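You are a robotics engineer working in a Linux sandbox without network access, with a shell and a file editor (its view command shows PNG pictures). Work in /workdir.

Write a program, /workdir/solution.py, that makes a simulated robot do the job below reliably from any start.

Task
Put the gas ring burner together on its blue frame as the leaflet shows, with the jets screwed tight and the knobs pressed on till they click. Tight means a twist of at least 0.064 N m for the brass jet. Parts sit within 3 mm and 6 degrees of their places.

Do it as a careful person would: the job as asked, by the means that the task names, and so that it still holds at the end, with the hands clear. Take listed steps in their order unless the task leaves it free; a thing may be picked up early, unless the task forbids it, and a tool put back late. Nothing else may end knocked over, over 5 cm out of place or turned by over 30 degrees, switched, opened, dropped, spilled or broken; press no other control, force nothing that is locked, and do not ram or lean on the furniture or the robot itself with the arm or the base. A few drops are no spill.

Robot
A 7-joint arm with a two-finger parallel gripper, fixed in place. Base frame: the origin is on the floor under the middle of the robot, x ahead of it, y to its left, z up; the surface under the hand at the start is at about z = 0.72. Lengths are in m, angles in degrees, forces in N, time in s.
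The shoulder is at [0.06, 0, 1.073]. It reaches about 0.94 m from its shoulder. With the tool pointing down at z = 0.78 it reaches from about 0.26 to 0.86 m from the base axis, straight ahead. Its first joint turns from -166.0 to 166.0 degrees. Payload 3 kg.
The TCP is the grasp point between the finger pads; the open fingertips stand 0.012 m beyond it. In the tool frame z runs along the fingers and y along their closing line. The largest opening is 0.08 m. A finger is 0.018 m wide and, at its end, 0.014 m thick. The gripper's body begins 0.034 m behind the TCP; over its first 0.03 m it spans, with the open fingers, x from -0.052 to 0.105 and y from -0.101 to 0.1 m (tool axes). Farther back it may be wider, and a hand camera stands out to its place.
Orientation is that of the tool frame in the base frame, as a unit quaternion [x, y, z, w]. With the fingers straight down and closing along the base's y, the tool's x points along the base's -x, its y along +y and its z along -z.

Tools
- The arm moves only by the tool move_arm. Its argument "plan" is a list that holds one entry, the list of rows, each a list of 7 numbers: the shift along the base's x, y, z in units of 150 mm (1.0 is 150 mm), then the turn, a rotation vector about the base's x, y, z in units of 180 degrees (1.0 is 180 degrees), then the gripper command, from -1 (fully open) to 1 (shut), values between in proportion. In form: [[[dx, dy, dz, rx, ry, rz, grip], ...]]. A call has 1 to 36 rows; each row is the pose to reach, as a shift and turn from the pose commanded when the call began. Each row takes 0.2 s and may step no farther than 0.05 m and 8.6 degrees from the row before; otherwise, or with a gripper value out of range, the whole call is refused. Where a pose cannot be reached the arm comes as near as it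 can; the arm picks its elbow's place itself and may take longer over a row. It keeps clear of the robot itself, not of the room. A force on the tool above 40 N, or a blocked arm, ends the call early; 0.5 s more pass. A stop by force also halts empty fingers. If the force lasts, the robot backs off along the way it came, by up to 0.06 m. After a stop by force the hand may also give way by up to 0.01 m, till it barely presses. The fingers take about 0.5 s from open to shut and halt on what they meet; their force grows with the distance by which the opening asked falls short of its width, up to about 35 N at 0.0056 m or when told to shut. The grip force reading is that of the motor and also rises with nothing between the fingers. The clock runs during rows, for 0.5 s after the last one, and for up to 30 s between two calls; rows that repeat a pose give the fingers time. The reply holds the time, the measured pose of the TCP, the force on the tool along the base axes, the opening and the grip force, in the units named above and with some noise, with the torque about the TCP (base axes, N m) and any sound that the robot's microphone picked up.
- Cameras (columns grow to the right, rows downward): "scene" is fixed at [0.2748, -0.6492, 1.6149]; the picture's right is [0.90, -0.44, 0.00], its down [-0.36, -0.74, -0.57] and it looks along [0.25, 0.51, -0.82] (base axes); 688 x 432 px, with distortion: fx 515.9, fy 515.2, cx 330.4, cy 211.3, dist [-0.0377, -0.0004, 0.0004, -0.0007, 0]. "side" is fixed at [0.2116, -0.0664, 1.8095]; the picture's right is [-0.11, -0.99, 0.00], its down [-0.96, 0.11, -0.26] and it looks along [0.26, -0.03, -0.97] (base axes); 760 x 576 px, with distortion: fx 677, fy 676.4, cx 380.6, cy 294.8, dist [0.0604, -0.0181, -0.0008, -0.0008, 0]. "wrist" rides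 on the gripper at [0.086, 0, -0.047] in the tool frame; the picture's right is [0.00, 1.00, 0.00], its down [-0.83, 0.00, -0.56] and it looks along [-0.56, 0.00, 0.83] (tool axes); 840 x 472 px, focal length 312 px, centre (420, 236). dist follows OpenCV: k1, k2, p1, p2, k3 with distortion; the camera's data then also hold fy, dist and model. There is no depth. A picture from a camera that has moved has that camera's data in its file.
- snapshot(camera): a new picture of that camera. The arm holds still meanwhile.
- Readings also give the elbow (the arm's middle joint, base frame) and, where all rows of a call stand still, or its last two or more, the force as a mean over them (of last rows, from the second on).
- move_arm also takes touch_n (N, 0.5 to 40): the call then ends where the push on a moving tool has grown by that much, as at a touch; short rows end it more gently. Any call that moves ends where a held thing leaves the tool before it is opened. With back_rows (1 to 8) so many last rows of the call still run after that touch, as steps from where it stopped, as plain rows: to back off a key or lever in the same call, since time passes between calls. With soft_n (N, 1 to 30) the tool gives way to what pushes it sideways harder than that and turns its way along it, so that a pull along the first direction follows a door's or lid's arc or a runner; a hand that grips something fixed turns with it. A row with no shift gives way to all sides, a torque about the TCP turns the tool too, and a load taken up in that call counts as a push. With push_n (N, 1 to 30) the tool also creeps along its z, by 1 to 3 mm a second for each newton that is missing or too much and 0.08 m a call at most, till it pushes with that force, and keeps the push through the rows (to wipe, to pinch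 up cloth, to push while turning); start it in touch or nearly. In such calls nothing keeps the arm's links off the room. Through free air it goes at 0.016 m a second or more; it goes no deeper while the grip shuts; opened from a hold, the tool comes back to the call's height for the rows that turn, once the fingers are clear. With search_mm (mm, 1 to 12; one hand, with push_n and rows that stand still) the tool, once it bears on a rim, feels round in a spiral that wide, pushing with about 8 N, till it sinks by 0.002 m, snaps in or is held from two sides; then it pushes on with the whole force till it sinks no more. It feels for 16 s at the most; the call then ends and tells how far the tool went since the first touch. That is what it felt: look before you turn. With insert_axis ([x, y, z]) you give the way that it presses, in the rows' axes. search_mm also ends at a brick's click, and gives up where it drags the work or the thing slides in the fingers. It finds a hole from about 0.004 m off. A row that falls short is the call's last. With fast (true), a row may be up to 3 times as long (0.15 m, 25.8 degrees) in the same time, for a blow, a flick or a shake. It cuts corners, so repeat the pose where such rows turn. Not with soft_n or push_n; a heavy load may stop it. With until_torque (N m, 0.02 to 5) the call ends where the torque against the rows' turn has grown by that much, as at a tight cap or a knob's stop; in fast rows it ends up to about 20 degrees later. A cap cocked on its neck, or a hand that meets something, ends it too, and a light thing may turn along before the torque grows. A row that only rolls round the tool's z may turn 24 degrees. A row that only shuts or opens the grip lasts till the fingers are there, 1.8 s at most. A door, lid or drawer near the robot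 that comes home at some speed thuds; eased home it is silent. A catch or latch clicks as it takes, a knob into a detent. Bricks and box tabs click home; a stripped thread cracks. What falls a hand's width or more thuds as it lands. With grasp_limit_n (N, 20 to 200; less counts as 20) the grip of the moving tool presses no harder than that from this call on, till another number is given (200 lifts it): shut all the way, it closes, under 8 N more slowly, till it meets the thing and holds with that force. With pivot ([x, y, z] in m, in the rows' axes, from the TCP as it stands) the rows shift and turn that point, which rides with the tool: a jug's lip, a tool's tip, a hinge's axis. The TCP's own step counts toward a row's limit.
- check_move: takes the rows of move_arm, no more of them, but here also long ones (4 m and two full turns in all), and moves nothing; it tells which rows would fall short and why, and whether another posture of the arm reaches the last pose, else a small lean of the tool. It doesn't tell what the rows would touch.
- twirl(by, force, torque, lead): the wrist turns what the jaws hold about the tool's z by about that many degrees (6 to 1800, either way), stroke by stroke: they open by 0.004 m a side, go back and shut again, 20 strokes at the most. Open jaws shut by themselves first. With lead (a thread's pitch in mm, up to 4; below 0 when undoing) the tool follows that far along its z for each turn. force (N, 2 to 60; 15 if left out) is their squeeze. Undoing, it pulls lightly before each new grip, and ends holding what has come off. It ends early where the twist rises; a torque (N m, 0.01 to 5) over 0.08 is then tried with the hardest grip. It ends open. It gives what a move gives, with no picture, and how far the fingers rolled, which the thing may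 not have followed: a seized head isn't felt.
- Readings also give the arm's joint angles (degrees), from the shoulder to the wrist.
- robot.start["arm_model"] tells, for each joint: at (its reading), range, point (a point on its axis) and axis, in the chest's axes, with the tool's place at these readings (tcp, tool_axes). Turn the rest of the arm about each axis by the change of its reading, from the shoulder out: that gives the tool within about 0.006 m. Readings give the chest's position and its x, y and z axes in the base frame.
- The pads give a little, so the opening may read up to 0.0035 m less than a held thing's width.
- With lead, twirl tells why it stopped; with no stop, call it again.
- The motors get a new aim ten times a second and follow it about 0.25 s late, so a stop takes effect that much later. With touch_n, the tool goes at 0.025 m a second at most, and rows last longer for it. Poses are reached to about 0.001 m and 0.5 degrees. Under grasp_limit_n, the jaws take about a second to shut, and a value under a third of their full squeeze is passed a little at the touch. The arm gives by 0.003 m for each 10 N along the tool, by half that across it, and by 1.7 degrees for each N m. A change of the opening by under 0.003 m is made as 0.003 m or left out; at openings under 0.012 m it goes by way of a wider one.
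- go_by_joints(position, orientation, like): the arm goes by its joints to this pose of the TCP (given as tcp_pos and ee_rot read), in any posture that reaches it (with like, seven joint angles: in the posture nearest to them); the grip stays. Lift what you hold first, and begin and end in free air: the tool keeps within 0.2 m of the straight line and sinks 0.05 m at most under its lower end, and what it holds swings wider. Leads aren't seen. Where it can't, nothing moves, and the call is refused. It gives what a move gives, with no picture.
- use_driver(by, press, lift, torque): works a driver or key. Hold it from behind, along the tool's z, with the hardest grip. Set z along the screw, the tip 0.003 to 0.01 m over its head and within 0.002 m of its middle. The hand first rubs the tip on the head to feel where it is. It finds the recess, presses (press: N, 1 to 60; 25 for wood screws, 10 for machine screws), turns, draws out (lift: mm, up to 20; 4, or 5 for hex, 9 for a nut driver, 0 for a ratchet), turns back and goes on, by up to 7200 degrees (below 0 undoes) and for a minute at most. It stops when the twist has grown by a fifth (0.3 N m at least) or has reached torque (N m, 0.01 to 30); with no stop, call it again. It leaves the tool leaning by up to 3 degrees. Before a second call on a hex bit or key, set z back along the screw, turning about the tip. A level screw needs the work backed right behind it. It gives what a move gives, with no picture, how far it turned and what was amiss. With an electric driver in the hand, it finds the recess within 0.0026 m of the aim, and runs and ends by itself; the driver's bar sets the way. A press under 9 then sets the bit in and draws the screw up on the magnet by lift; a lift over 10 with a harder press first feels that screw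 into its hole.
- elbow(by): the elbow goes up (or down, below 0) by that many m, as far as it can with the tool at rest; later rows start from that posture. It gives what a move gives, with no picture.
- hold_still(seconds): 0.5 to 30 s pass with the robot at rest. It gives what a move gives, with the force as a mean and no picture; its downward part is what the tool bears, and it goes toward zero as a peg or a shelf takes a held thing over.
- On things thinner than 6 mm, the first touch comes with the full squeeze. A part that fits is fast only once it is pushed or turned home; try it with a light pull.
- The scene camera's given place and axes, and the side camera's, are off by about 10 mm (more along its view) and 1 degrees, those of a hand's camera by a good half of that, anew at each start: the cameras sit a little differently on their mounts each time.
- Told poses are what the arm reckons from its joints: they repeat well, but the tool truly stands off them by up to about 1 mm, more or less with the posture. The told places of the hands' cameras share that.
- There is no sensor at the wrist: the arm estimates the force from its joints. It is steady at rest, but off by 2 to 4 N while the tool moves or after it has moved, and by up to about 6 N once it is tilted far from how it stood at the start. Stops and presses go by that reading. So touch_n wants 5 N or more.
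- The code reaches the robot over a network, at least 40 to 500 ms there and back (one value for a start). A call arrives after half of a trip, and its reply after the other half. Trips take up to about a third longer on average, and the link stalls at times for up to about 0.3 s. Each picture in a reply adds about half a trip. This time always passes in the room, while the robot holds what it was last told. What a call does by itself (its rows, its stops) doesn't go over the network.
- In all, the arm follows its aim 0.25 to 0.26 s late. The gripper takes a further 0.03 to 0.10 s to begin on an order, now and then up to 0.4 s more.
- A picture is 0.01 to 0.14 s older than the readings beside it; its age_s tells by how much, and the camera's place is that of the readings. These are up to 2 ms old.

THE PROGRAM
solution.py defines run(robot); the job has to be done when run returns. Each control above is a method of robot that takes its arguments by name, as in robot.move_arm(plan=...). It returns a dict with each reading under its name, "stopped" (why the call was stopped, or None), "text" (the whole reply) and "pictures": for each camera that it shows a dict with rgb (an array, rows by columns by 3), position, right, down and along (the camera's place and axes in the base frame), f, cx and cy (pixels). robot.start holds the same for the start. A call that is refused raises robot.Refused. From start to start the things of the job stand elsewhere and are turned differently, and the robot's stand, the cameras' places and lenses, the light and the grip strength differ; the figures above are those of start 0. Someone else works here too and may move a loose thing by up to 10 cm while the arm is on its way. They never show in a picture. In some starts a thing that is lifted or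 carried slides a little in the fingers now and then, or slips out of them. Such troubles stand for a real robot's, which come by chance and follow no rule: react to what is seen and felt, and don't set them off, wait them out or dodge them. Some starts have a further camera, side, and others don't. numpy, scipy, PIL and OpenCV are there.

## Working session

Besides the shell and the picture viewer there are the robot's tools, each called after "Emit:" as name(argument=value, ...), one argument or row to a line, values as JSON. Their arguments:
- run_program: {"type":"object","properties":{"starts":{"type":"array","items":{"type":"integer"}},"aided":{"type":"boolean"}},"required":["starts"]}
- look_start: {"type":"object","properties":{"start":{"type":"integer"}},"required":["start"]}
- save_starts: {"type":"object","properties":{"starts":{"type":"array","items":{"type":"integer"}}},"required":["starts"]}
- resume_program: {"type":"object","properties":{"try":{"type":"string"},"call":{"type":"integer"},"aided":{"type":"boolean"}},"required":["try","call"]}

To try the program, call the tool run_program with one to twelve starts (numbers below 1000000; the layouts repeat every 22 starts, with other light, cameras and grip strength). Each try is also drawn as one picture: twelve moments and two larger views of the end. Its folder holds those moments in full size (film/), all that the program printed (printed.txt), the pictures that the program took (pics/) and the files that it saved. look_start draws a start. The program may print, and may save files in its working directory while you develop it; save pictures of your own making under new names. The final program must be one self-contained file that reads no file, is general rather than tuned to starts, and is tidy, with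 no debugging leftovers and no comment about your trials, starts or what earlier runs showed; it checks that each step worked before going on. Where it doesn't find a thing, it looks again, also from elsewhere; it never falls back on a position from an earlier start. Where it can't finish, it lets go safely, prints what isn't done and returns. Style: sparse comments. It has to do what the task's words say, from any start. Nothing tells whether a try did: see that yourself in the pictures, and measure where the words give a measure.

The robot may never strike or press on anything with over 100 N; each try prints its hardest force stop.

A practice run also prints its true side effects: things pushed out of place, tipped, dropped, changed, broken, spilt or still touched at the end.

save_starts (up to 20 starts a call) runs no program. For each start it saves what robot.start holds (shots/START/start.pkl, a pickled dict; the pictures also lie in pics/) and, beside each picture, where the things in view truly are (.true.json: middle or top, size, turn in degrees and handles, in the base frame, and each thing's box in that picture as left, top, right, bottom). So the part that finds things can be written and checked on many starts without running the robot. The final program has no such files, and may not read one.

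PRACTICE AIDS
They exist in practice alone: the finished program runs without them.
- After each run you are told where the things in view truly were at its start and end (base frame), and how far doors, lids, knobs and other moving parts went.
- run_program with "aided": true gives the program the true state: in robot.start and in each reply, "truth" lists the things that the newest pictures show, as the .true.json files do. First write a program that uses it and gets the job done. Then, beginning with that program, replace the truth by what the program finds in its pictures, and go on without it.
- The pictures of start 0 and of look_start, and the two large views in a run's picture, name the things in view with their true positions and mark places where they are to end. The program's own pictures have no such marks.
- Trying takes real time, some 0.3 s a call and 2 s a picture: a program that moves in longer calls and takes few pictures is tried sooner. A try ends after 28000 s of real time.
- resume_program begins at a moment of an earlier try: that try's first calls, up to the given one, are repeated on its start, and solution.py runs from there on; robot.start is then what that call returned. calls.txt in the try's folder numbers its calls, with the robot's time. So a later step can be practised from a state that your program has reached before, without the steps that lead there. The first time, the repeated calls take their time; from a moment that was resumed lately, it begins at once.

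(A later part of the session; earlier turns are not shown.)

```bash
cd /workdir; cat src/c_fit.py src/d_shapes.py
```

```text
# ---------------------------------------------------------------- pictures and outline fitting

class View:
    """A picture with the place of its camera; `hand` and `opening` are given for the wrist camera."""

    def __init__(self, pic, hand=None, opening=None):
        rgb = pic["rgb"].astype(np.float32) / 255
        small = rgb[::4, ::4].reshape(-1, 3)
        spread = np.ptp(small, axis=1) / (small.max(axis=1) + 0.02)
        grey = small[(spread < 0.3) & (small.max(axis=1) < 0.92) & (small.min(axis=1) > 0.08)]
        if len(grey) > 50:
            cast = np.median(grey / grey.mean(axis=1, keepdims=True), axis=0)
            rgb /= cast
        self.rgb = cv2.GaussianBlur(rgb, (0, 0), 0.7)
        self.size = np.array(rgb.shape[1::-1])
        self.focal = np.array([pic["f"], pic.get("fy", pic["f"])])
        self.centre = np.array([pic["cx"], pic["cy"]]) - 0.5
        self.dist = np.array(pic.get("dist", np.zeros(5)), float)
        u, _, vt = np.linalg.svd(np.c_[pic["right"], pic["down"], pic["along"]])
        self.told = Pose(pic["position"], u @ vt)
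        self.cam = self.told
        self.hand, self.opening = hand, opening
        self._channels = {}

    def channel(self, name):
        if name not in self._channels:
            r, g, b = cv2.split(self.rgb)
            light = (r + g + b) / 3
            self._channels[name] = {"light": light, "dark": -light, "warm": r - b, "cool": b - r, "red": r - g,
                                    "brass": 0.4 * r - b}[name]
        return self._channels[name]

    def project(self, pts, cam=None):
        cam = cam or self.cam
        q = (pts - cam.p) @ cam.R
        xy = q[..., :2] / np.maximum(q[..., 2:], 1e-3)
        if self.dist.any():
            k1, k2, p1, p2, k3 = self.dist[:5]
            x, y = xy[..., 0], xy[..., 1]
            r2 = np.minimum(x * x + y * y, 1.5)
            k = 1 + r2 * (k1 + r2 * (k2 + r2 * k3))
            xy = np.stack([x * k + 2 * p1 * x * y + p2 * (r2 + 2 * x * x),
                           y * k + p1 * (r2 + 2 * y * y) + 2 * p2 * x * y], -1)
        return xy * self.focal + self.centre

    def inside(self, uv, margin=2):
        return np.all((uv > margin) & (uv < self.size - 1 - margin), axis=-1)

    def sample(self, image, uv):
        uv = uv.astype(np.float32)
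        return cv2.remap(image, uv[..., 0], uv[..., 1], cv2.INTER_LINEAR, borderMode=cv2.BORDER_REPLICATE)


class Outline:
    """The border of the union (or the overlap) of convex solids; `channel` is higher within it."""

    def __init__(self, solids, channel, overlap=False, weight=1.0, hidden_by=()):
        self.solids, self.channel = list(solids), channel
        self.overlap, self.weight, self.hidden_by = overlap, weight, list(hidden_by)

    def moved(self, pose):
        return Outline([pose(s) for s in self.solids], self.channel, self.overlap, self.weight,
                       [pose(s) for s in self.hidden_by])


def hull(uv):
    """Corner numbers, corners and outward edge normals of the convex hull of picture points."""
    order = cv2.convexHull(uv.astype(np.float32), returnPoints=False).ravel()
    corners = uv[order]
    edge = np.roll(corners, -1, axis=0) - corners
    normals = np.c_[edge[:, 1], -edge[:, 0]] / (np.linalg.norm(edge, axis=1, keepdims=True) + 1e-9)
    if np.sum((corners - corners.mean(axis=0)) * normals) < 0:
        normals = -normals
    return order, corners, normals


def outside_by(shape, uv):
    _, corners, normals = shape
    return (uv @ normals.T - np.sum(corners * normals, axis=1)).max(axis=1)


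def border(view, cam, outline, covers, spacing=2.0):
    """Visible border points: the two corners each lies between, its share of the way, its normal."""
    shapes = [hull(view.project(s, cam)) for s in outline.solids]
    covers = covers + [hull(view.project(s, cam)) for s in outline.hidden_by]
    found, offset = [], 0
    for k, (order, corners, normals) in enumerate(shapes):
        lengths = np.linalg.norm(np.roll(corners, -1, axis=0) - corners, axis=1)
        ends = np.cumsum(lengths)
        along = np.linspace(0, ends[-1], int(np.clip(ends[-1] / spacing, 8, 240)), endpoint=False) + 0.3
        e = np.minimum(np.searchsorted(ends, along), len(order) - 1)
        t = 1 - (ends[e] - along) / (lengths[e] + 1e-9)
        nxt = (e + 1) % len(order)
        uv = corners[e] + t[:, None] * (corners[nxt] - corners[e])
        keep = view.inside(uv, 4)
        for j, other in enumerate(shapes):
            if j != k:
                d = outside_by(other, uv)
                keep &= d < -0.5 if outline.overlap else d > 0.5
        for cover in covers:
            keep &= outside_by(cover, uv) > 3
        found.append(np.c_[order[e] + offset, order[nxt] + offset, t, normals[e]][keep])
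        offset += len(outline.solids[k])
    found = np.vstack(found)
    return found[:, 0].astype(int), found[:, 1].astype(int), found[:, 2:3], found[:, 3:]


def find_edges(view, channel, uv, normals, reach):
    """Where the channel falls most steeply along each normal, and by how much."""
    steps = np.arange(-reach - 1.5, reach + 1.6, 0.5)
    across = uv[:, None] + normals[:, None] * steps[:, None]
    profiles = [view.sample(view.channel(name), across) for name in (("light", "warm") if channel == "any" else [channel])]
    falls = [profile[:, :-4] - profile[:, 4:] for profile in profiles]
    fall = np.hypot(*falls) if channel == "any" else falls[0]
    steps = steps[2:-2]
    peak = (fall[:, 1:-1] >= fall[:, :-2]) & (fall[:, 1:-1] >= fall[:, 2:])
    best = np.argmax(fall[:, 1:-1] * peak * np.exp(-0.5 * (steps[1:-1] / (0.8 * reach)) ** 2), axis=1) + 1
    rows = np.arange(len(uv))
    a, b, c = fall[rows, best - 1], fall[rows, best], fall[rows, best + 1]
    shift = np.clip(0.5 * (a - c) / np.minimum(a - 2 * b + c, -1e-6), -0.5, 0.5)
    level = view.sample(view.channel("light"), uv[:, None])[:, 0]
    return steps[best] + 0.5 * shift, np.maximum(b, 0) * peak[rows, best - 1] / (level + 0.08)


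class Fit:
    """Moves the numbers x until the outlines of scene(x) lie on edges in the pictures.

    scene(x) lists (view, camera pose, outlines, covering solids); `spread` tells how far each number may be off.
    """

    def __init__(self, scene, x, spread, reaches=(8, 5, 3, 2, 2)):
        self.scene = scene
        self.prior, self.spread = np.array(x, float), np.array(spread, float)
        self.x = self.prior.copy()
        self.cov = np.diag(self.spread ** 2)
        self.share, self.count, self.error, self.pose = 0.0, 0, np.inf, Pose()
        for reach in reaches:
            if not self.step(reach):
                self.share = 0.0
                break

    @property
    def quality(self):
        return self.share - 0.4 * min(self.error, 2.0)

    @property
    def sound(self):
        return self.share > 0.6 and self.count >= 12

    def points(self, x):
        scene, out = self.scene(x), []
        for v, o, i, j, t in self.marks:
            view, cam, outlines, _ = scene[v]
            corners = np.vstack(outlines[o].solids)
            a, b = view.project(corners[i], cam), view.project(corners[j], cam)
            out.append(a + t * (b - a))
        return out

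    def step(self, reach):
        scene = self.scene(self.x)
        self.marks, normals = [], []
        for v, (view, cam, outlines, covers) in enumerate(scene):
            shapes = [hull(view.project(s, cam)) for s in covers]
            for o, outline in enumerate(outlines):
                i, j, t, n = border(view, cam, outline, shapes)
                if len(i):
                    self.marks.append((v, o, i, j, t))
                    normals.append(n)
        if sum(map(len, normals)) < 12:
            return False
        uvs, gaps, strengths, weights = self.points(self.x), [], [], []
        for (v, o, *_), uv, n in zip(self.marks, uvs, normals):
            view, outline = scene[v][0], scene[v][2][o]
            gap, strength = find_edges(view, outline.channel, uv, n, reach)
            gaps.append(gap)
            strengths.append(strength)
            weights.append(outline.weight * np.clip((strength - 0.02) / 0.12, 0, 1))
        uv, n, gap, weight = np.vstack(uvs), np.vstack(normals), np.concatenate(gaps), np.concatenate(weights)
        J = np.stack([np.sum((np.vstack(self.points(self.x + d)) - uv) * n, axis=1) / 1e-3 if d.any() else 0 * gap
                      for d in np.diag(self.spread * 1e-3)], 1)
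        off = (self.x - self.prior) / np.maximum(self.spread, 1e-12)
        dx, scale = np.zeros(len(self.x)), max(0.5, reach / 4)
        for k in range(6):
            w = weight / (1 + ((gap - J @ dx) / (scale * (3 if k == 0 else 1))) ** 2) / (6 * scale ** 2)
            H = J.T @ (J * w[:, None]) + np.eye(len(dx))
            dx = np.linalg.solve(H, J.T @ (w * gap) - off)
        self.x = self.x + dx * self.spread
        self.cov = np.linalg.inv(H) * np.outer(self.spread, self.spread)
        self.rest = gap - J @ dx
        self.good = (np.abs(self.rest) < 1.2) & (np.concatenate(strengths) > 0.05)
        self.share, self.count = float(self.good.mean()), int(self.good.sum())
        self.error = float(np.sqrt(np.mean(self.rest[self.good] ** 2))) if self.count else np.inf
        return True


# ---------------------------------------------------------------- shapes, in mm

class Solid:
    """A box to keep clear of; `radius` swells it sideways and `bore` is the radius of an upright hole."""

    def __init__(self, xs, ys, zs, radius=0, bore=0, pose=Pose()):
        spans = np.array([xs, ys, zs], float) * MM
        self.pose, self.half = pose * Pose(spans.mean(axis=1)), np.ptp(spans, axis=1) / 2
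        self.radius, self.bore = radius * MM, bore * MM
        self.reach = norm(self.half) + self.radius

    def distance(self, pts):
        q = self.pose.R.T @ (pts - self.pose.p).T
        x, y, z = np.abs(q) - self.half[:, None]
        side = np.sqrt(np.maximum(x, 0) ** 2 + np.maximum(y, 0) ** 2) + np.minimum(np.maximum(x, y), 0) - self.radius
        if self.bore:
            side = np.maximum(side, self.bore - np.sqrt(q[0] ** 2 + q[1] ** 2))
        return np.sqrt(np.maximum(side, 0) ** 2 + np.maximum(z, 0) ** 2) + np.minimum(np.maximum(side, z), 0)


def drum(radius, zs, at=(0, 0), bore=0):
    return Solid([at[0]] * 2, [at[1]] * 2, zs, radius, bore)


def skin(xs, ys, zs, spacing):
    """Points on the faces of a box."""
    pts = block(*[np.linspace(a, b, int(abs(b - a) / spacing) + 2) for a, b in (xs, ys, zs)])
    return pts[np.any(np.isclose(pts, pts.min(axis=0)) | np.isclose(pts, pts.max(axis=0)), axis=1)]


def slab(corners, half):
    return np.array([[x, y, z] for x, z in corners for y in (-half, half)]) * MM


CAMERA = Pose([0.0857, 0, -0.0479], Rotation.from_matrix([[0, -0.827, -0.5622], [1, 0, 0], [0, -0.5622, 0.827]]).as_matrix())
PALM = np.vstack([skin((-22, 22), (-102, 102), (-34, -50), 11), skin((-32, 32), (-104, 104), (-58, -110), 16),
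                  skin((30, 75), (-8, 8), (-58, -90), 14), skin((-52, -30), (-30, 30), (-44, -100), 14),
                  CAMERA(skin((-15, 15), (-15, 15), (-24, 0), 10)), block([105], [-15, 0, 15], [-58, -70])])
FINGER = np.vstack([skin((-9, 9), (0, 14), (-6, 12), 6), skin((-9.5, 9.5), (3, 19), (-18, -12), 7),
                    skin((-10.5, 10.5), (3, 26), (-32, -25), 8)])


def finger_points(opening):
    one = FINGER + [0, opening / 2, 0]
    return np.vstack([one, one * [1, -1, 1]])


def finger_covers(opening):
    h = opening / MM / 2
    return [cover for s in (-1, 1) for cover in (block([-9, 9.5], [s * h, s * (h + 15)], [-8, 12]),
                                                 block([-12, 12], [s * (h + 5), s * (h + 28)], [-45, -8]))]


def pad_outline(opening):
    h = opening / MM / 2
    side = slab([(8.83, 9.14), (9.09, -6.33)], h + 9.35)
    rear = slab([(-7.65, -6.33), (9.09, -6.33)], h + 7.96)
    seams = [block([-14, 14], [1 - h, h - 1], [-10, 16]), block([8.8], [-60, 60], [-5.4, -5.6])]
    return Outline([side, rear], "dark", hidden_by=seams)


class Kind:
    """What a thing looks like and what room it takes. Its origin is the middle of its foot."""

    def __init__(self, name, outlines, solids, hulls=None, mounted=None, fallen=None):
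        self.name, self.solids = name, solids
        self.outlines, self.mounted, self.fallen = outlines, mounted or outlines, fallen or outlines
        self.hulls = outlines[0].solids if hulls is None else hulls
        self.points = np.vstack(self.hulls)
        self.height = self.points[:, 2].max()
        self.radius = np.hypot(*self.points[:, :2].T).max()

    def looks(self, pose):
        return self.outlines if pose.lean < 10 else self.fallen


def hoop(inner, outer, zs, n=16):
    """A ring as convex pieces."""
    piece = np.vstack([block([inner, outer], [0], zs) @ rz(a).T for a in (0, 180 / n, 360 / n)])
    return [piece @ rz(360 * k / n).T for k in range(n)]


STUDS = [(0, 0), (0, -63), (0, 63)]
STEMS = [(-129, -36), (-129, 36)]
SOCKETS = [Pose(R=rz(a)) * Pose([0.1, 0, 0]) for a in (45, -45, 135, -135)]
BOSSES = [lathe((16.8, 0), (16.8, 9), at=(0, y)) for y in (-63, 63)]

JET = Kind("jet", [Outline([lathe((7.8, 0), (7.8, 10), n=6), lathe((6.2, 9), (6.2, 12.5), (3, 17.1), n=16)], "brass")],
           [drum(7.8, (0, 10)), drum(6, (10, 14)), drum(3.5, (14, 17))])
SLEEVE = Kind("air sleeve", [Outline([lathe((12.6, 36.4))], "any"), Outline([lathe((9, 35.6))], "dark"),
                             Outline([lathe((12.4, 0), (12.4, 34))], "any", weight=0.5, hidden_by=[lathe((12.5, 35))])],
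              [drum(12.5, (0, 36))], [lathe((12.5, 0), (12.5, 36))], fallen=[Outline([lathe((12.5, 0), (12.5, 36))], "any")])
RING = Kind("outer ring", [Outline([lathe((80.1, 9), (80.1, 24), n=64)] + BOSSES, "dark"),
                           Outline([lathe((46, 9), n=64), lathe((46, 24), n=64)], "light", overlap=True, hidden_by=BOSSES)],
            [drum(80, (0, 18), bore=46), drum(80, (18, 24), bore=77), drum(50, (18, 24), bore=46)], hoop(46, 80, (9, 24)) + BOSSES)
HEAD = Kind("inner head", [Outline([lathe((28.1, 14.2), (28.1, 24)), lathe((16.1, 0), (16.1, 14.2))], "dark")],
            [drum(28, (14, 24)), drum(16, (0, 14))], mounted=[Outline([lathe((28.1, 14.2), (28.1, 24))], "any")])
SMALL_CROWN = Kind("small crown", [Outline([lathe((23.8, 0), (24, 14.8), (20.6, 16.7))], "warm")], [drum(24, (0, 17))],
                   mounted=[Outline([lathe((24, 13), (24, 14.8), (20.6, 16.7))], "warm")])
LARGE_CROWN = Kind("large crown", [Outline([lathe((76.6, 0), (76.7, 13), (71.8, 17), n=64)], "warm"),
                                   Outline([lathe((51.2, 0), n=64), lathe((51.1, 13.4), n=64), lathe((54, 17), n=64)], "cool",
                                           overlap=True)],
                   [drum(76.5, (0, 17), bore=51)], hoop(51, 76.5, (0, 17)), [Outline([lathe((76.7, 13), (71.8, 17), n=64)], "warm")])


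def support_outlines(low):
    return [Outline([slab([(-10, low), (10, low), (-10, 80), (10, 76), (6, 80)], 3.85),
                     slab([(-46, 80), (-46, 74.5), (-10, 64.7), (-10, 80)], 3.85)], "dark")]


SUPPORT = Kind("pan support", support_outlines(0), [Solid((-10, 10), (-4, 4), (0, 80)), Solid((-46, -10), (-4, 4), (65, 80))],
               mounted=support_outlines(20))
KNOB = Kind("knob", [Outline([lathe((15.3, 0), (15.8, 18.6), (13.8, 22))], "red")], [drum(16, (0, 22))])

SOCKET_WALLS = [socket(block([-15.4, 15.4], [-9.4, 9.4], [2, 43])) for socket in SOCKETS]
FRAME = Kind("frame",
             [Outline([lathe((101.7, 18), (101.7, 20.5), n=64), block([-149.3, -109], [-59.3, 59.3], [3, 27.6]),
                       block([-110, -80], [-44.8, 44.8], [18, 20])] + SOCKET_WALLS, "cool", weight=0.1)]
             + [Outline([lathe((8.6, 22), (8.6, 26.5), (7.6, 28), at=at), lathe((2.8, 28), (2.8, 35), (2.1, 36), at=at, n=16)],
                        "warm") for at in STUDS]
             + [Outline([lathe((9, 30.8), (9, 34.1), at=at), lathe((3.5, 34), (3.5, 45), (2.8, 46), at=at, n=16)], "brass")
                for at in STEMS]
             + [Outline([socket(block([-10.35, 10.35], [-4.35, 4.35], [41.9]))], "dark") for socket in SOCKETS],
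             [drum(102, (0, 22)), Solid((-150, -100), (-60, 60), (0, 32)), Solid((-136, -122), (-92, -60), (0, 24))]
             + [drum(3.5, (0, 46), at) for at in STEMS] + [drum(3, (0, 36), at) for at in STUDS]
             + [Solid((-15.5, 15.5), (-9.5, 9.5), (0, 43), pose=socket) for socket in SOCKETS],
             [lathe((102, 0), (102, 22)), block([-150, -109], [-60, 60], [0, 32]), block([-110, -80], [-45, 45], [0, 20]),
              block([-136, -122], [-93, -60], [8, 24])] + SOCKET_WALLS + [lathe((5, 32), (5, 47), at=at, n=8) for at in STEMS])

SLOTS = [Pose([0, y * MM, 0.008]) for y in (65.5, 21.8, -21.8, -65.5)]
RACK = Kind("rack", [Outline([block([-54.5, 23.8], [-84, 84], [0, 7.7])]
                             + [slot(block([-15.3, 15.3], [-9.5, 9.5], [0, 17.5])) for slot in SLOTS], "warm",
                             hidden_by=[slot(h) for slot in SLOTS for h in SUPPORT.hulls])],
            [Solid((-55, 24), (-85, 85), (0, 8))] + [Solid((-16, 16), (-10, 10), (0, 19), pose=slot) for slot in SLOTS])
LEAFLET = Kind("leaflet", [Outline([slab([(0, 5), (185, 242.5)], 210.5)], "light")],
               [Solid((0, 200), (-213, 213), (0, 305), pose=Pose([-0.004, 0, 0], ry(38)))])

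# The bench, in the axes of the frame as it is found: where the job's parts may lie, and what is to be left alone.
WORKTOP = (-410, 380), (-400, 608)
FIXTURES = [Solid((-900, 900), (606, 900), (-100, 1200)), Solid((378, 900), (-1500, 900), (-100, 1200)),
            Solid((-900, 60), (560, 610), (170, 215)), Solid((-900, 60), (590, 610), (170, 1200)),
            Solid((39, 87), (-560, -389), (0, 28)), Solid((48, 78), (-560, -402), (0, 105)),
            drum(13, (0, 13), (-100, -415)), drum(13, (0, 13), (-29, -415)), drum(44, (0, 28), (-63, -498)),
            Solid((-130, 400), (-1500, -548), (0, 60)), Solid((150, 400), (-1500, -540), (0, 250))]
STRANGERS = [lathe((14, 0), (14, 14), at=(x, -415), n=12) for x in (-100, -29)] + \
    [block([37, 89], [-560, -387], [0, 30]), lathe((45, 0), (45, 29), at=(-63, -498), n=16)]


class Seat:
    """Where a part belongs, in the frame's axes; it starts to go in `entry` mm higher."""

    def __init__(self, kind, pose, height, entry, turns=range(0, 360, 15)):
        self.kind, self.pose, self.entry, self.turns = kind, pose.raised(height * MM), entry * MM, turns


SEATS = ([Seat(JET, Pose([x * MM, y * MM, 0]), 28, 8) for x, y in STUDS]
         + [Seat(SLEEVE, Pose([x * MM, y * MM, 0]), 22, 23) for x, y in STUDS]
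         + [Seat(RING, Pose(), 49, 9, (0, 180)), Seat(HEAD, Pose(), 49, 9),
            Seat(SMALL_CROWN, Pose(), 67, 6), Seat(LARGE_CROWN, Pose(), 67, 6)]
         + [Seat(SUPPORT, socket, 23, 20, (0,)) for socket in SOCKETS]
         + [Seat(KNOB, Pose([x * MM, y * MM, 0]), 34, 12.3) for x, y in STEMS])
PARTS = Counter(seat.kind for seat in SEATS)
BY_SIZE = RING, LARGE_CROWN, RACK, SUPPORT, HEAD, SMALL_CROWN, KNOB, SLEEVE, JET
LYING = np.array([[0, 0, 1], [1, 0, 0], [0, 1, 0]], float)


def lying(kind, at, along, side=0):
    """A part on its side with its middle over a point and its top toward `along`."""
    R = rz(along) @ LYING @ rz(side)
    return Pose(at - R[:, 2] * kind.height / 2 - (kind.points @ R[2]).min() * UP, R)


def rests(kind, at):
    """The poses in which a part may be found with its middle over a point."""
    if kind is JET:
        return [lying(kind, at, a) for a in range(0, 360, 45)] + [Pose(at, rz(a)) for a in (0, 20, 40)]
    return [Pose(at)]


def end_for_end(kind, pose):
    return pose * Pose([0, 0, kind.height], rx(180))


def levelled(kind, pose, top):
    """The nearest pose in which a part stands or lies flat; on the worktop if it is about that low."""
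    middle = pose([0, 0, kind.height / 2])
    low = pose(kind.points)[:, 2].min()
    flat = at_rest(kind, pose, top)
    return flat.raised(middle[2] - flat([0, 0, kind.height / 2])[2]) if low > top + 0.004 else flat


def at_rest(kind, pose, top):
    """The pose in which a part comes to rest when it is let go on a level top."""
    at = np.r_[pose([0, 0, kind.height / 2])[:2], top]
    if pose.lean < 35:
        return Pose([*pose.p[:2], top], rz(pose.yaw))
    if pose.lean > 145:
        return end_for_end(kind, Pose(at, rz(pose.yaw)))
    return lying(kind, at, heading(pose.R[:, 2]), 180 * (kind is SUPPORT and pose.R[2, 1] < 0))
```

```bash
cd /workdir; cat src/e_bench.py src/f_eyes.py
```

```text
# ---------------------------------------------------------------- what stands where, and ways round it

class Thing:
    def __init__(self, kind, pose):
        self.kind, self.pose = kind, pose
        self.seat, self.done, self.tumbled = None, False, False

    def hulls(self):
        return [self.pose(h) for h in self.kind.hulls]

    @property
    def middle(self):
        return self.pose([0, 0, self.kind.height / 2])

    @property
    def foot(self):
        return np.r_[self.middle[:2], self.pose(self.kind.points)[:, 2].min()]


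class Grasp:
    """The tool's pose in a part's axes, the part's width there and the opening to come with.

    With `aside` the tool comes down off the middle, so that the part is swept in between the fingers.
    """

    def __init__(self, hand, width, gap, cost, aside=0):
        self.hand, self.width, self.gap, self.cost = hand, width * MM, gap * MM, cost
        self.start = hand.shifted(aside * MM * hand.R[:, 1])


class Bench:
    def __init__(self, arm):
        self.arm, self.chain = arm, arm.chain
        self.frame = self.origin = None
        self.things, self.mishaps = [], []
        self.held = self.in_hand = None

    @property
    def top(self):
        return self.origin.p[2]

    @property
    def floor(self):
        """How low the hand may travel; it keeps high while a part is not accounted for."""
        return self.top + (0.13 if self.missing() else 0.04)

    def all(self, kind):
        return [t for t in self.things if t.kind is kind]

    def loose(self, kind=None):
        return [t for t in self.things if t.kind in PARTS and t.seat is None and t is not self.held and kind in (None, t.kind)]

    def mounted(self):
        return [t for t in self.things if t.seat]

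    def lacks(self, kind):
        return max(0, PARTS.get(kind, 1) - len(self.all(kind)))

    def missing(self):
        return [kind for kind in PARTS if self.lacks(kind)]

    def move_frame(self, pose):
        before, self.frame.pose = self.frame.pose, stand([*pose.p[:2], pose.yaw], self.top)
        for thing in self.mounted():
            thing.pose = self.frame.pose * before.inv() * thing.pose

    def distance(self, pts, skip=(), most=0.03):
        """How far each point is from the nearest thing other than the worktop."""
        middle = pts.mean(axis=0)
        reach = np.linalg.norm(pts - middle, axis=1).max() + most
        groups = [(t.pose, t.kind.solids) for t in self.things if t is not self.held and t not in skip]
        nearest = np.full(len(pts), most)
        for pose, solids in groups + [(self.origin, FIXTURES)]:
            centre = (middle - pose.p) @ pose.R
            near = [s for s in solids if norm(centre - s.pose.p) < reach + s.reach]
            if near:
                own = (pts - pose.p) @ pose.R
                for solid in near:
                    nearest = np.minimum(nearest, solid.distance(own))
        return nearest

    def room(self, hand, opening, skip=(), load=False):
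        """The hand's least clearance; the palm, and a carried part, count as 3 mm larger."""
        fingers = hand(finger_points(opening))
        if fingers[:, 2].min() < self.top + 0.8 * MM:
            return -1.0
        bulk = hand(np.vstack([PALM, self.in_hand(self.held.kind.points)]) if load else PALM)
        d = self.distance(np.vstack([fingers, bulk]), skip)
        return min(d[:len(fingers)].min(), d[len(fingers):].min() - 3 * MM, bulk[:, 2].min() - self.top - 3 * MM)

    def posture(self, hand, near=None, skip=()):
        """Joint angles for a pose, if the arm reaches it with its links clear."""
        q = self.chain.solve(hand, near)
        if q is None or self.origin is None:
            return q
        middles, radii = self.chain.balls(q)
        height = (middles[:, 2] - radii).min() - self.top
        if height > 0.115:
            skip = [t for t in self.things if t.kind is not LEAFLET]
        return q if height > 0.01 and np.all(self.distance(middles, skip, 0.1) > radii) else None

    def access(self, hand, opening, skip=(), rise=0.09):
        """The least clearance on the way straight down to a pose; below zero if there is no way."""
        least = 1.0 if self.chain.spare(hand) > 0 else -1.0
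        for h in np.linspace(0, rise, 4):
            if least < 1 * MM:
                return -1.0
            least = min(least, self.room(hand.withdrawn(h), opening, skip))
        q = self.posture(hand, skip=skip) if least >= 1 * MM else None
        return -1.0 if q is None or self.posture(hand.raised(rise), q, skip) is None else least

    def grip_room(self, thing, grasp, skip=()):
        """The same for a grasp, with the way that the fingers sweep as they shut."""
        hand = thing.pose * grasp.start
        room = self.access(hand, grasp.gap, skip)
        for opening in np.arange(grasp.gap - 0.025, grasp.width - 0.012, -0.02) if room > 0 else ():
            room = min(room, self.room(hand, opening, [thing, *skip]))
        return room

    def twist(self, hand):
        """What it costs that the wrist is turned far."""
        roll = self.chain.roll(hand)
        return abs(roll + 20) / 120 + max(0.0, abs(roll - self.chain.range[6].mean()) - 150) / 10

    def ill_luck(self, hand):
        """What it costs that something has gone wrong with the hand about so."""
        return 1.5 * sum(norm(p.p - hand.p) < 0.12 and norm(p.R - hand.R) < 0.5 for p in self.mishaps)

    def plan(self, thing, grasps, goals):
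        """The cheapest grasp that can take a part and leave it at one of goals(grasp), and that goal; or None."""
        best, least, rooms = None, np.inf, {}
        for grasp in sorted(grasps, key=lambda g: g.cost + self.twist(thing.pose * g.hand)):
            cost = grasp.cost + self.twist(thing.pose * grasp.hand)
            if cost > least - 0.3:
                break
            room = self.grip_room(thing, grasp)
            if room < 1 * MM:
                continue
            cost += 0.5 * max(0, 5 - room / MM) + self.ill_luck(thing.pose * grasp.start)
            for extra, goal in goals(grasp):
                if cost + extra >= least:
                    break
                there = goal * grasp.hand
                key = tuple(np.round(np.r_[there.p / MM, 50 * there.R.ravel()]) + 0.0)
                if key not in rooms:
                    rooms[key] = self.access(there, grasp.width + 3 * MM, [thing])
                room = rooms[key]
                total = cost + extra + 0.3 * max(0, 3 - room / MM) + self.ill_luck(there)
                if room > 0 and total < least:
                    best, least = (grasp, goal, total), total
        return best

    def free_spots(self, thing, most=8):
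        """Places on the worktop with room round them and within easy reach, the handiest first."""
        size, frame = thing.kind.radius, self.origin
        spots = frame(block(np.arange(WORKTOP[0][0] + 60 + size / MM, 80, 20), np.arange(-350, 520, 20), [0]))
        free = self.distance(spots + 0.01 * UP, [thing], 0.2) - size
        headroom = self.distance(spots + 0.04 * UP, [thing], 0.2)
        out = np.linalg.norm((spots - self.chain.shoulder)[:, :2], axis=1)
        way = np.linalg.norm(spots - thing.middle, axis=1) + np.linalg.norm(spots - frame.p, axis=1)
        cost = way + 8 * np.maximum(0, 0.08 - free) + 6 * np.maximum(0, 0.14 - headroom) + 8 * np.maximum(0, abs(out - 0.52) - 0.08)
        if thing.kind is SUPPORT:
            cost += 20 * np.maximum(0, 0.14 - free) + 20 * np.maximum(0, 0.25 - np.linalg.norm(spots - frame.p, axis=1))
        found = []
        for k in np.argsort(cost):
            if len(found) < most and free[k] > 0.025 and 0.38 < out[k] < 0.72 and all(norm(spots[k] - s) > 0.035 for s in found):
                found.append(spots[k])
        return found

    def bears(self, thing):
        """Whether another loose part rests on this one."""
        return any(t.foot[2] > thing.foot[2] + 0.01 and solid.distance(thing.pose.inv()(t.pose(t.kind.points))).min() < 3 * MM
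                   for t in self.loose() for solid in thing.kind.solids)

    def blockers(self, thing, grasps):
        """The fewest loose parts that would have to go for one of the grasps to have room."""
        near = [t for t in self.loose() if t is not thing and not self.bears(t)
                and norm(t.middle - thing.middle) < (0.3 if t.kind is SUPPORT else 0.15 + t.kind.radius)]
        best, least = [], np.inf
        for grasp in grasps:
            room = self.grip_room(thing, grasp, near)
            if room > 2 * MM:
                those = [t for t in near if self.grip_room(thing, grasp, [o for o in near if o is not t]) < 1 * MM]
                cost = sum(2 if t.kind is SUPPORT else 1 for t in those) - min(room, 0.005) / 0.01
                if those and cost < least:
                    best, least = those, cost
        return best

    def passable(self, path):
        """Whether the arm can follow the poses without a joint having to leap."""
        q = None
        for pose in path:
            before, q = q, self.posture(pose, q)
            if q is None or before is not None and np.abs(q - before).max() > 50:
                return False
        return True

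    def leg(self, start, goal, openings):
        """Up, across and down from `start` to `goal`, as low as is safe."""
        def room(pose):
            return min(self.room(pose, o, load=bool(self.held)) for o in openings)

        if self.posture(goal) is None:
            return None
        for level in self.floor + np.array([0, 0.03, 0.06, 0.09, 0.12, 0.16, 0.21, 0.27, 0.34]):
            a, b = (pose.raised(max(0.0, level - pose.p[2])) for pose in (start, goal))
            across = swing(a, b, self.chain)
            wanted = min(0.015, room(a) - MM, room(b) - MM)
            if wanted < 0.008 and norm(a.p - b.p) + abs(self.chain.roll(a) - self.chain.roll(b)) * MM > 0.03:
                continue
            if all(room(p) >= wanted for p in swing(a, b, self.chain, 0.015)) and self.passable(across[1:]):
                up = between(start, a) if a.p[2] > start.p[2] else []
                return up + across + (between(b, goal) if b.p[2] > goal.p[2] else [])
        return None

    def stopovers(self, start, goal):
        """Poses in easy reach, by way of which the hand may get from one awkward pose to another."""
        shoulder = self.chain.shoulder
        for height, out, (here, turned) in itertools.product((0.16, 0.25), (0.55, 0.45), itertools.product((start, goal), repeat=2)):
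            bearing = heading(here.p - shoulder)
            place = np.r_[(shoulder + out * rz(bearing)[:, 0])[:2], self.top + height]
            yaw = heading(turned.R[:, 1]) - 90 - heading(turned.p - shoulder)
            yield Pose(place, tool(bearing + yaw))
            yield Pose(place, rz(bearing - heading(turned.p - shoulder)) @ turned.R)

    def route(self, goal, opening=None, roundabout=False):
        start = self.arm.pose
        openings = {self.arm.opening} if opening is None else {self.arm.opening, opening}
        path = self.leg(start, goal, openings)
        for stopover in self.stopovers(start, goal) if roundabout and not path else ():
            first = self.leg(start, stopover, openings)
            second = first and self.leg(stopover, goal, openings)
            if second:
                return first + second
        return path


# ---------------------------------------------------------------- measuring with the wrist camera

# The end that has holes (True for the top), the share of the radius that they lie within, their size and darkness.
PITS = {KNOB: (False, 0.4, 9, 0.15), SMALL_CROWN: (True, 0.72, 3, 0.06)}


def nudge(x):
    return Pose(x[:3], rot(x[3:6]))


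class Eyes:
    def __init__(self, arm, bench):
        self.arm, self.bench = arm, bench
        self.mount = CAMERA

    def look(self):
        return self.wrist_view(self.arm.robot.snapshot(camera="wrist"))

    def wrist_view(self, reply):
        view = View(reply["pictures"]["wrist"], opening=self.arm.opening)
        view.hand = Pose(self.arm.pose.p, view.told.R @ CAMERA.R.T)
        view.cam = view.hand * self.mount
        return view

    def find_pads(self, view):
        """A first estimate of the camera's seat, from the dark pads on the light fingers."""
        h = view.opening / MM / 2
        dark = np.vstack([block([9], [h + 2, h + 5, h + 8], [-4, 0, 4, 8]), block([-6, 0, 6], [h + 3, h + 6.5], [-6.3])])
        light = np.vstack([block([9.2], [h + 10.5, h + 12.5], [-4, 0, 4]), block([-6, 0, 6], [h + 9.5], [-8.5])])
        steps = np.arange(-24, 25, 1.5)
        shifts = block(steps, steps[6:-6], steps)
        level = np.log(view.channel("light") + 0.03)
        dark, light = (view.sample(level, view.project(np.vstack([p, p * [1, -1, 1]]) - shifts[:, None], CAMERA))
                       for p in (dark, light))
        shift = shifts[np.argmax(light.mean(axis=1) - dark.mean(axis=1) - dark.std(axis=1))]
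        fit = Fit(lambda x: [(view, CAMERA * nudge(x), [pad_outline(view.opening)], [])],
                  [*CAMERA.R.T @ shift, 0, 0, 0], [0.01] * 3 + [0.7] * 3, (5, 3, 2, 2))
        if fit.share > 0.6:
            self.mount = CAMERA * nudge(fit.x)
        return fit.share > 0.6

    def covers(self, view, thing=None):
        """Solids that may hide some of a thing: the fingers, what they hold and what stands before it."""
        bench, out = self.bench, []
        if view.hand is not None:
            out += [view.hand(c) for c in finger_covers(view.opening)]
            if bench.held and bench.held is not thing:
                out += [(view.hand * bench.in_hand)(h) for h in bench.held.kind.hulls]
        if thing is None or thing is bench.held:
            return out
        eye = view.cam.p
        for other in bench.things:
            if other in (thing, bench.held) or other.kind in (FRAME, RACK, LEAFLET):
                continue
            for solid in other.hulls():
                ahead = ((solid - eye) @ view.cam.R[:, 2]).min() > 0.02
                before = norm((solid.mean(axis=0) - eye)[:2]) < norm((thing.middle - eye)[:2]) - 3 * MM \
                    and solid[:, 2].max() > thing.foot[2] + 7 * MM
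                above = solid[:, 2].min() > thing.middle[2] - 2 * MM
                alike = MATERIALS[other.kind] == MATERIALS.get(thing.kind)
                if ahead and (before or above or alike or thing.kind in (FRAME, RACK, LEAFLET)) \
                        and norm(other.middle - thing.middle) < 0.1 + thing.kind.radius + other.kind.radius:
                    out.append(solid)
        return out

    def calibrate(self, views, pad_views):
        """Fits the camera's seat on the hand and the frame's place together."""
        frame, mount = self.bench.frame, self.mount
        covers = [self.covers(v, frame) for v in views]

        def scene(x):
            seat, pose = mount * nudge(x), stand(x[6:], x[9])
            outlines = [o.moved(pose) for o in FRAME.outlines]
            return [(v, v.hand * seat, outlines, c) for v, c in zip(views, covers)] + \
                   [(v, seat, [pad_outline(v.opening)], []) for v in pad_views]

        fit = Fit(scene, [0] * 6 + [*frame.pose.p[:2], frame.pose.yaw, self.bench.top],
                  [0.003] * 3 + [1] * 3 + [0.005, 0.005, 2, 0.001], (8, 6, 4, 3, 2, 2))
        if fit.share > 0.6:
            self.mount = mount * nudge(fit.x)
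            frame.pose = self.bench.origin = stand(fit.x[6:], fit.x[9])
        return fit

    def measure(self, thing, views, guess=None, spread=(4, 4, 0, 0, 0, 10), reaches=(10, 6, 4, 2, 2),
                outlines=None):
        """Fits a thing's pose; `spread` is the doubt in mm and degrees, along and about the base's axes."""
        guess = guess or thing.pose
        outlines = outlines or thing.kind.looks(guess)
        middle = guess([0, 0, thing.kind.height / 2])
        covers = [self.covers(v, thing) for v in views]

        def place(x):
            return Pose(middle) * nudge(x) * Pose(-middle) * guess

        def scene(x):
            moved = [o.moved(place(x)) for o in outlines]
            return [(v, v.cam, moved, c) for v, c in zip(views, covers)]

        fit = Fit(scene, np.zeros(6), np.multiply(spread, [MM] * 3 + [1] * 3), reaches)
        fit.pose = place(fit.x)
        return fit

    def track_frame(self, views):
        """The frame stands loose, and creeps as it is worked on. True if it was seen."""
        frame = self.bench.frame
        near, far = (self.measure(frame, views, spread=(mm, mm, 0, 0, 0, mm / 3), reaches=reaches)
                     for mm, reaches in ((0.5, (3, 2, 2)), (4, (12, 8, 5, 3, 2, 2))))
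        fit = far if far.count > 60 and far.quality > near.quality + 0.05 else near
        if DEBUG: print('  frame', *['%s %.2f/%.2f %d' % (np.round(f.x[[0, 1, 5]] * [1e3, 1e3, 1], 2), f.share, f.error, f.count) for f in (near, far)], 'FAR' if fit is far else '')
        if fit.sound:
            self.bench.move_frame(fit.pose)
        return fit.sound

    def on_seat(self, thing, views, proud=0.0):
        """Whether the pictures show a part where it belongs, or up to `proud` mm higher."""
        jet = thing.kind is JET
        guesses = [thing.pose.raised(proud / 2 * MM) * Pose(R=rz(a)) for a in ((0, 20, 40) if jet else (0,))]
        fit = max((self.measure(thing, views, guess, (0.7, 0.7, 1.5 + proud / 2, 0, 0, 15 * jet), (7, 4, 3, 2), thing.kind.mounted)
                   for guess in guesses), key=lambda f: f.quality)
        if DEBUG: print('  placed', thing.kind.name, np.round(fit.x[:3] / MM, 1), '%.2f %d' % (fit.share, fit.count), self.arm.robot.versus(thing.kind, thing.pose, views[0]))
        return fit.share > 0.5 and fit.count >= 12 and norm(fit.x[:2]) < 3.2 * MM and abs(fit.x[2]) < (2.5 + proud / 2) * MM

    def measure_held(self, view, along, across, turn, sunk=0):
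        """Fits how the held part sits between the pads; it may have sunk by `sunk` mm, give or take `along`."""
        bench = self.bench
        outlines, covers = bench.held.kind.looks(view.hand * bench.in_hand), finger_covers(view.opening)
        plumb = Pose(R=ry(-np.degrees(np.arcsin(view.hand.R[2, 0]))))

        def place(x):
            return plumb * nudge(x) * plumb.inv() * bench.in_hand

        def scene(x):
            return [(view, self.mount, [o.moved(place(x)) for o in outlines], covers)]

        fit = Fit(scene, [0, 0, sunk * MM, 0, 0, 0], [across * MM, 0.2 * MM, along * MM, turn / 5, turn, 0.5], (14, 9, 6, 4, 2, 2))
        fit.pose = place(fit.x)
        return fit

    def sight(self, view, thing):
        """How large a thing is in a picture, counting only what is not hidden."""
        pts = thing.pose(thing.kind.points[::3])
        if ((pts - view.cam.p) @ view.cam.R[:, 2]).min() < 0.02:
            return 0.0
        uv = view.project(pts)
        seen = view.inside(uv)
        for cover in self.covers(view, thing) if seen.any() else []:
            seen &= outside_by(hull(view.project(cover)), uv) > 0
        return float(seen.mean() > 0.35) * seen.mean() / norm(thing.middle - view.cam.p)

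    def settle(self, thing, views, guesses=None, doubt=6, turn=True):
        """The best fit of a thing that rests near one of the guessed poses."""
        kind = thing.kind
        sights = [self.sight(v, thing) for v in views]
        views = [views[k] for k in np.argsort(sights)[:-5:-1] if sights[k] > 0]
        if not views:
            return Fit(lambda x: [], [0], [0])
        reach = float(np.clip(doubt * MM * views[0].focal[0] / norm(thing.middle - views[0].cam.p), 4, 14))
        reaches = reach, max(3, 0.6 * reach), 3, 2, 2
        fits = []
        for guess in guesses or [thing.pose]:
            turns = kind in (JET, SUPPORT, RACK) or 20 < guess.lean < 160
            fits.append(self.measure(thing, views, guess, (doubt, doubt, 0, 0, 0, 20 * turns), reaches))
        best = max(fits, key=lambda f: f.quality)
        if kind is RING and best.sound and turn:
            best = self.measure(thing, views, self.turn_bosses(best.pose, views), (2, 2, 0, 0, 0, 3), (3, 2, 2))
        return best

    def turn_bosses(self, pose, views):
        """The ring's pose, turned to where its two bosses darken the gap under it."""
        turns = np.arange(0, 180, 2.0)
        rims = np.vstack([lathe((15.2, 1.5), at=(0, y), n=48) for y in (-63, 63)])
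        pts = np.array([pose(rims @ rz(a).T) for a in turns])
        total = count = 0
        for view in views:
            uv = view.project(pts)
            body = blot(view, [pose(h) for h in hoop(45.5, 80.5, (8.5, 24), 32)] + self.covers(view, self.bench.held))
            seen = view.inside(uv) & (view.sample(body, uv) == 0)
            if seen.sum() > 50:
                level = view.sample(tint(view, "level"), uv)
                total = total + ((level - np.median(level[seen])) * seen).sum(axis=1)
                count = count + seen.sum(axis=1)
        score = total / (count + 10 + 0 * turns)
        if DEBUG: k = np.argmin(score); print('  bosses', turns[k], '%.2f next %.2f n %d' % (score[k], score[abs(wrap(turns - turns[k], 180)) > 25].min(), count[k]))
        return pose * Pose(R=rz(turns[np.argmin(score)]))

    def find_leaflet(self, views):
        """The leaflet stands somewhere behind the frame; till it is found, all that room is kept clear of."""
        bench = self.bench
        leaflet = bench.all(LEAFLET)[0]
        fits = [self.measure(leaflet, views, bench.origin * Pose([0.132, y, 0]), (12, 12, 0, 0, 0, 3), (16, 8, 4, 2))
                for y in np.arange(-0.16, 0.161, 0.016)]
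        best = max(fits, key=lambda f: f.share)
        if DEBUG: print('  leaflet', np.round(sorted(f.share for f in fits)[::-4], 2))
        if best.share > 0.6:
            leaflet.pose = best.pose
            bench.things = [t for t in bench.things if t.kind is not LEAFLET or t is leaflet]

    def track_leaflet(self, views):
        leaflets = self.bench.all(LEAFLET)
        fit = self.measure(leaflets[0], views, None, (5, 5, 0, 0, 0, 1.5))
        if len(leaflets) == 1 and fit.share > 0.75 and fit.count > 100:
            leaflets[0].pose = fit.pose

    def right_way(self, thing, views):
        """The pose of a knob or small crown, end for end if need be: only the holes in one end tell which is its top."""
        kind, pose, sights = thing.kind, thing.pose, []
        for view, top in itertools.product(views if kind in PITS else (), (True, False)):
            way = view.cam.p - pose([0, 0, top * kind.height])
            facing = (2 * top - 1) * way @ pose.R[:, 2] / norm(way)
            if facing > 0.35 and norm(way) < 0.27 and self.sight(view, thing) * norm(way) > 0.75:
                sights.append((facing / norm(way), view, top))
        if not sights:
            return pose
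        (_, view, top), (on_top, within, size, depth) = max(sights, key=lambda s: s[0]), PITS[kind]
        x, y = np.meshgrid(*[np.linspace(-1, 1, 51) * kind.radius] * 2)
        face = view.sample(np.log(view.rgb[..., 0] + 0.03), view.project(pose(np.stack([x, y, 0 * x + top * kind.height], -1))))
        pits = cv2.morphologyEx(cv2.GaussianBlur(face, (0, 0), 0.8), cv2.MORPH_BLACKHAT, disc(size))
        pitted = np.percentile(pits[np.hypot(x, y) < within * kind.radius], 95) > depth
        if DEBUG: print('   pits %.2f top %s' % (np.percentile(pits[np.hypot(x, y) < within * kind.radius], 95), top))
        return pose if pitted == (top == on_top) else end_for_end(kind, pose)
```

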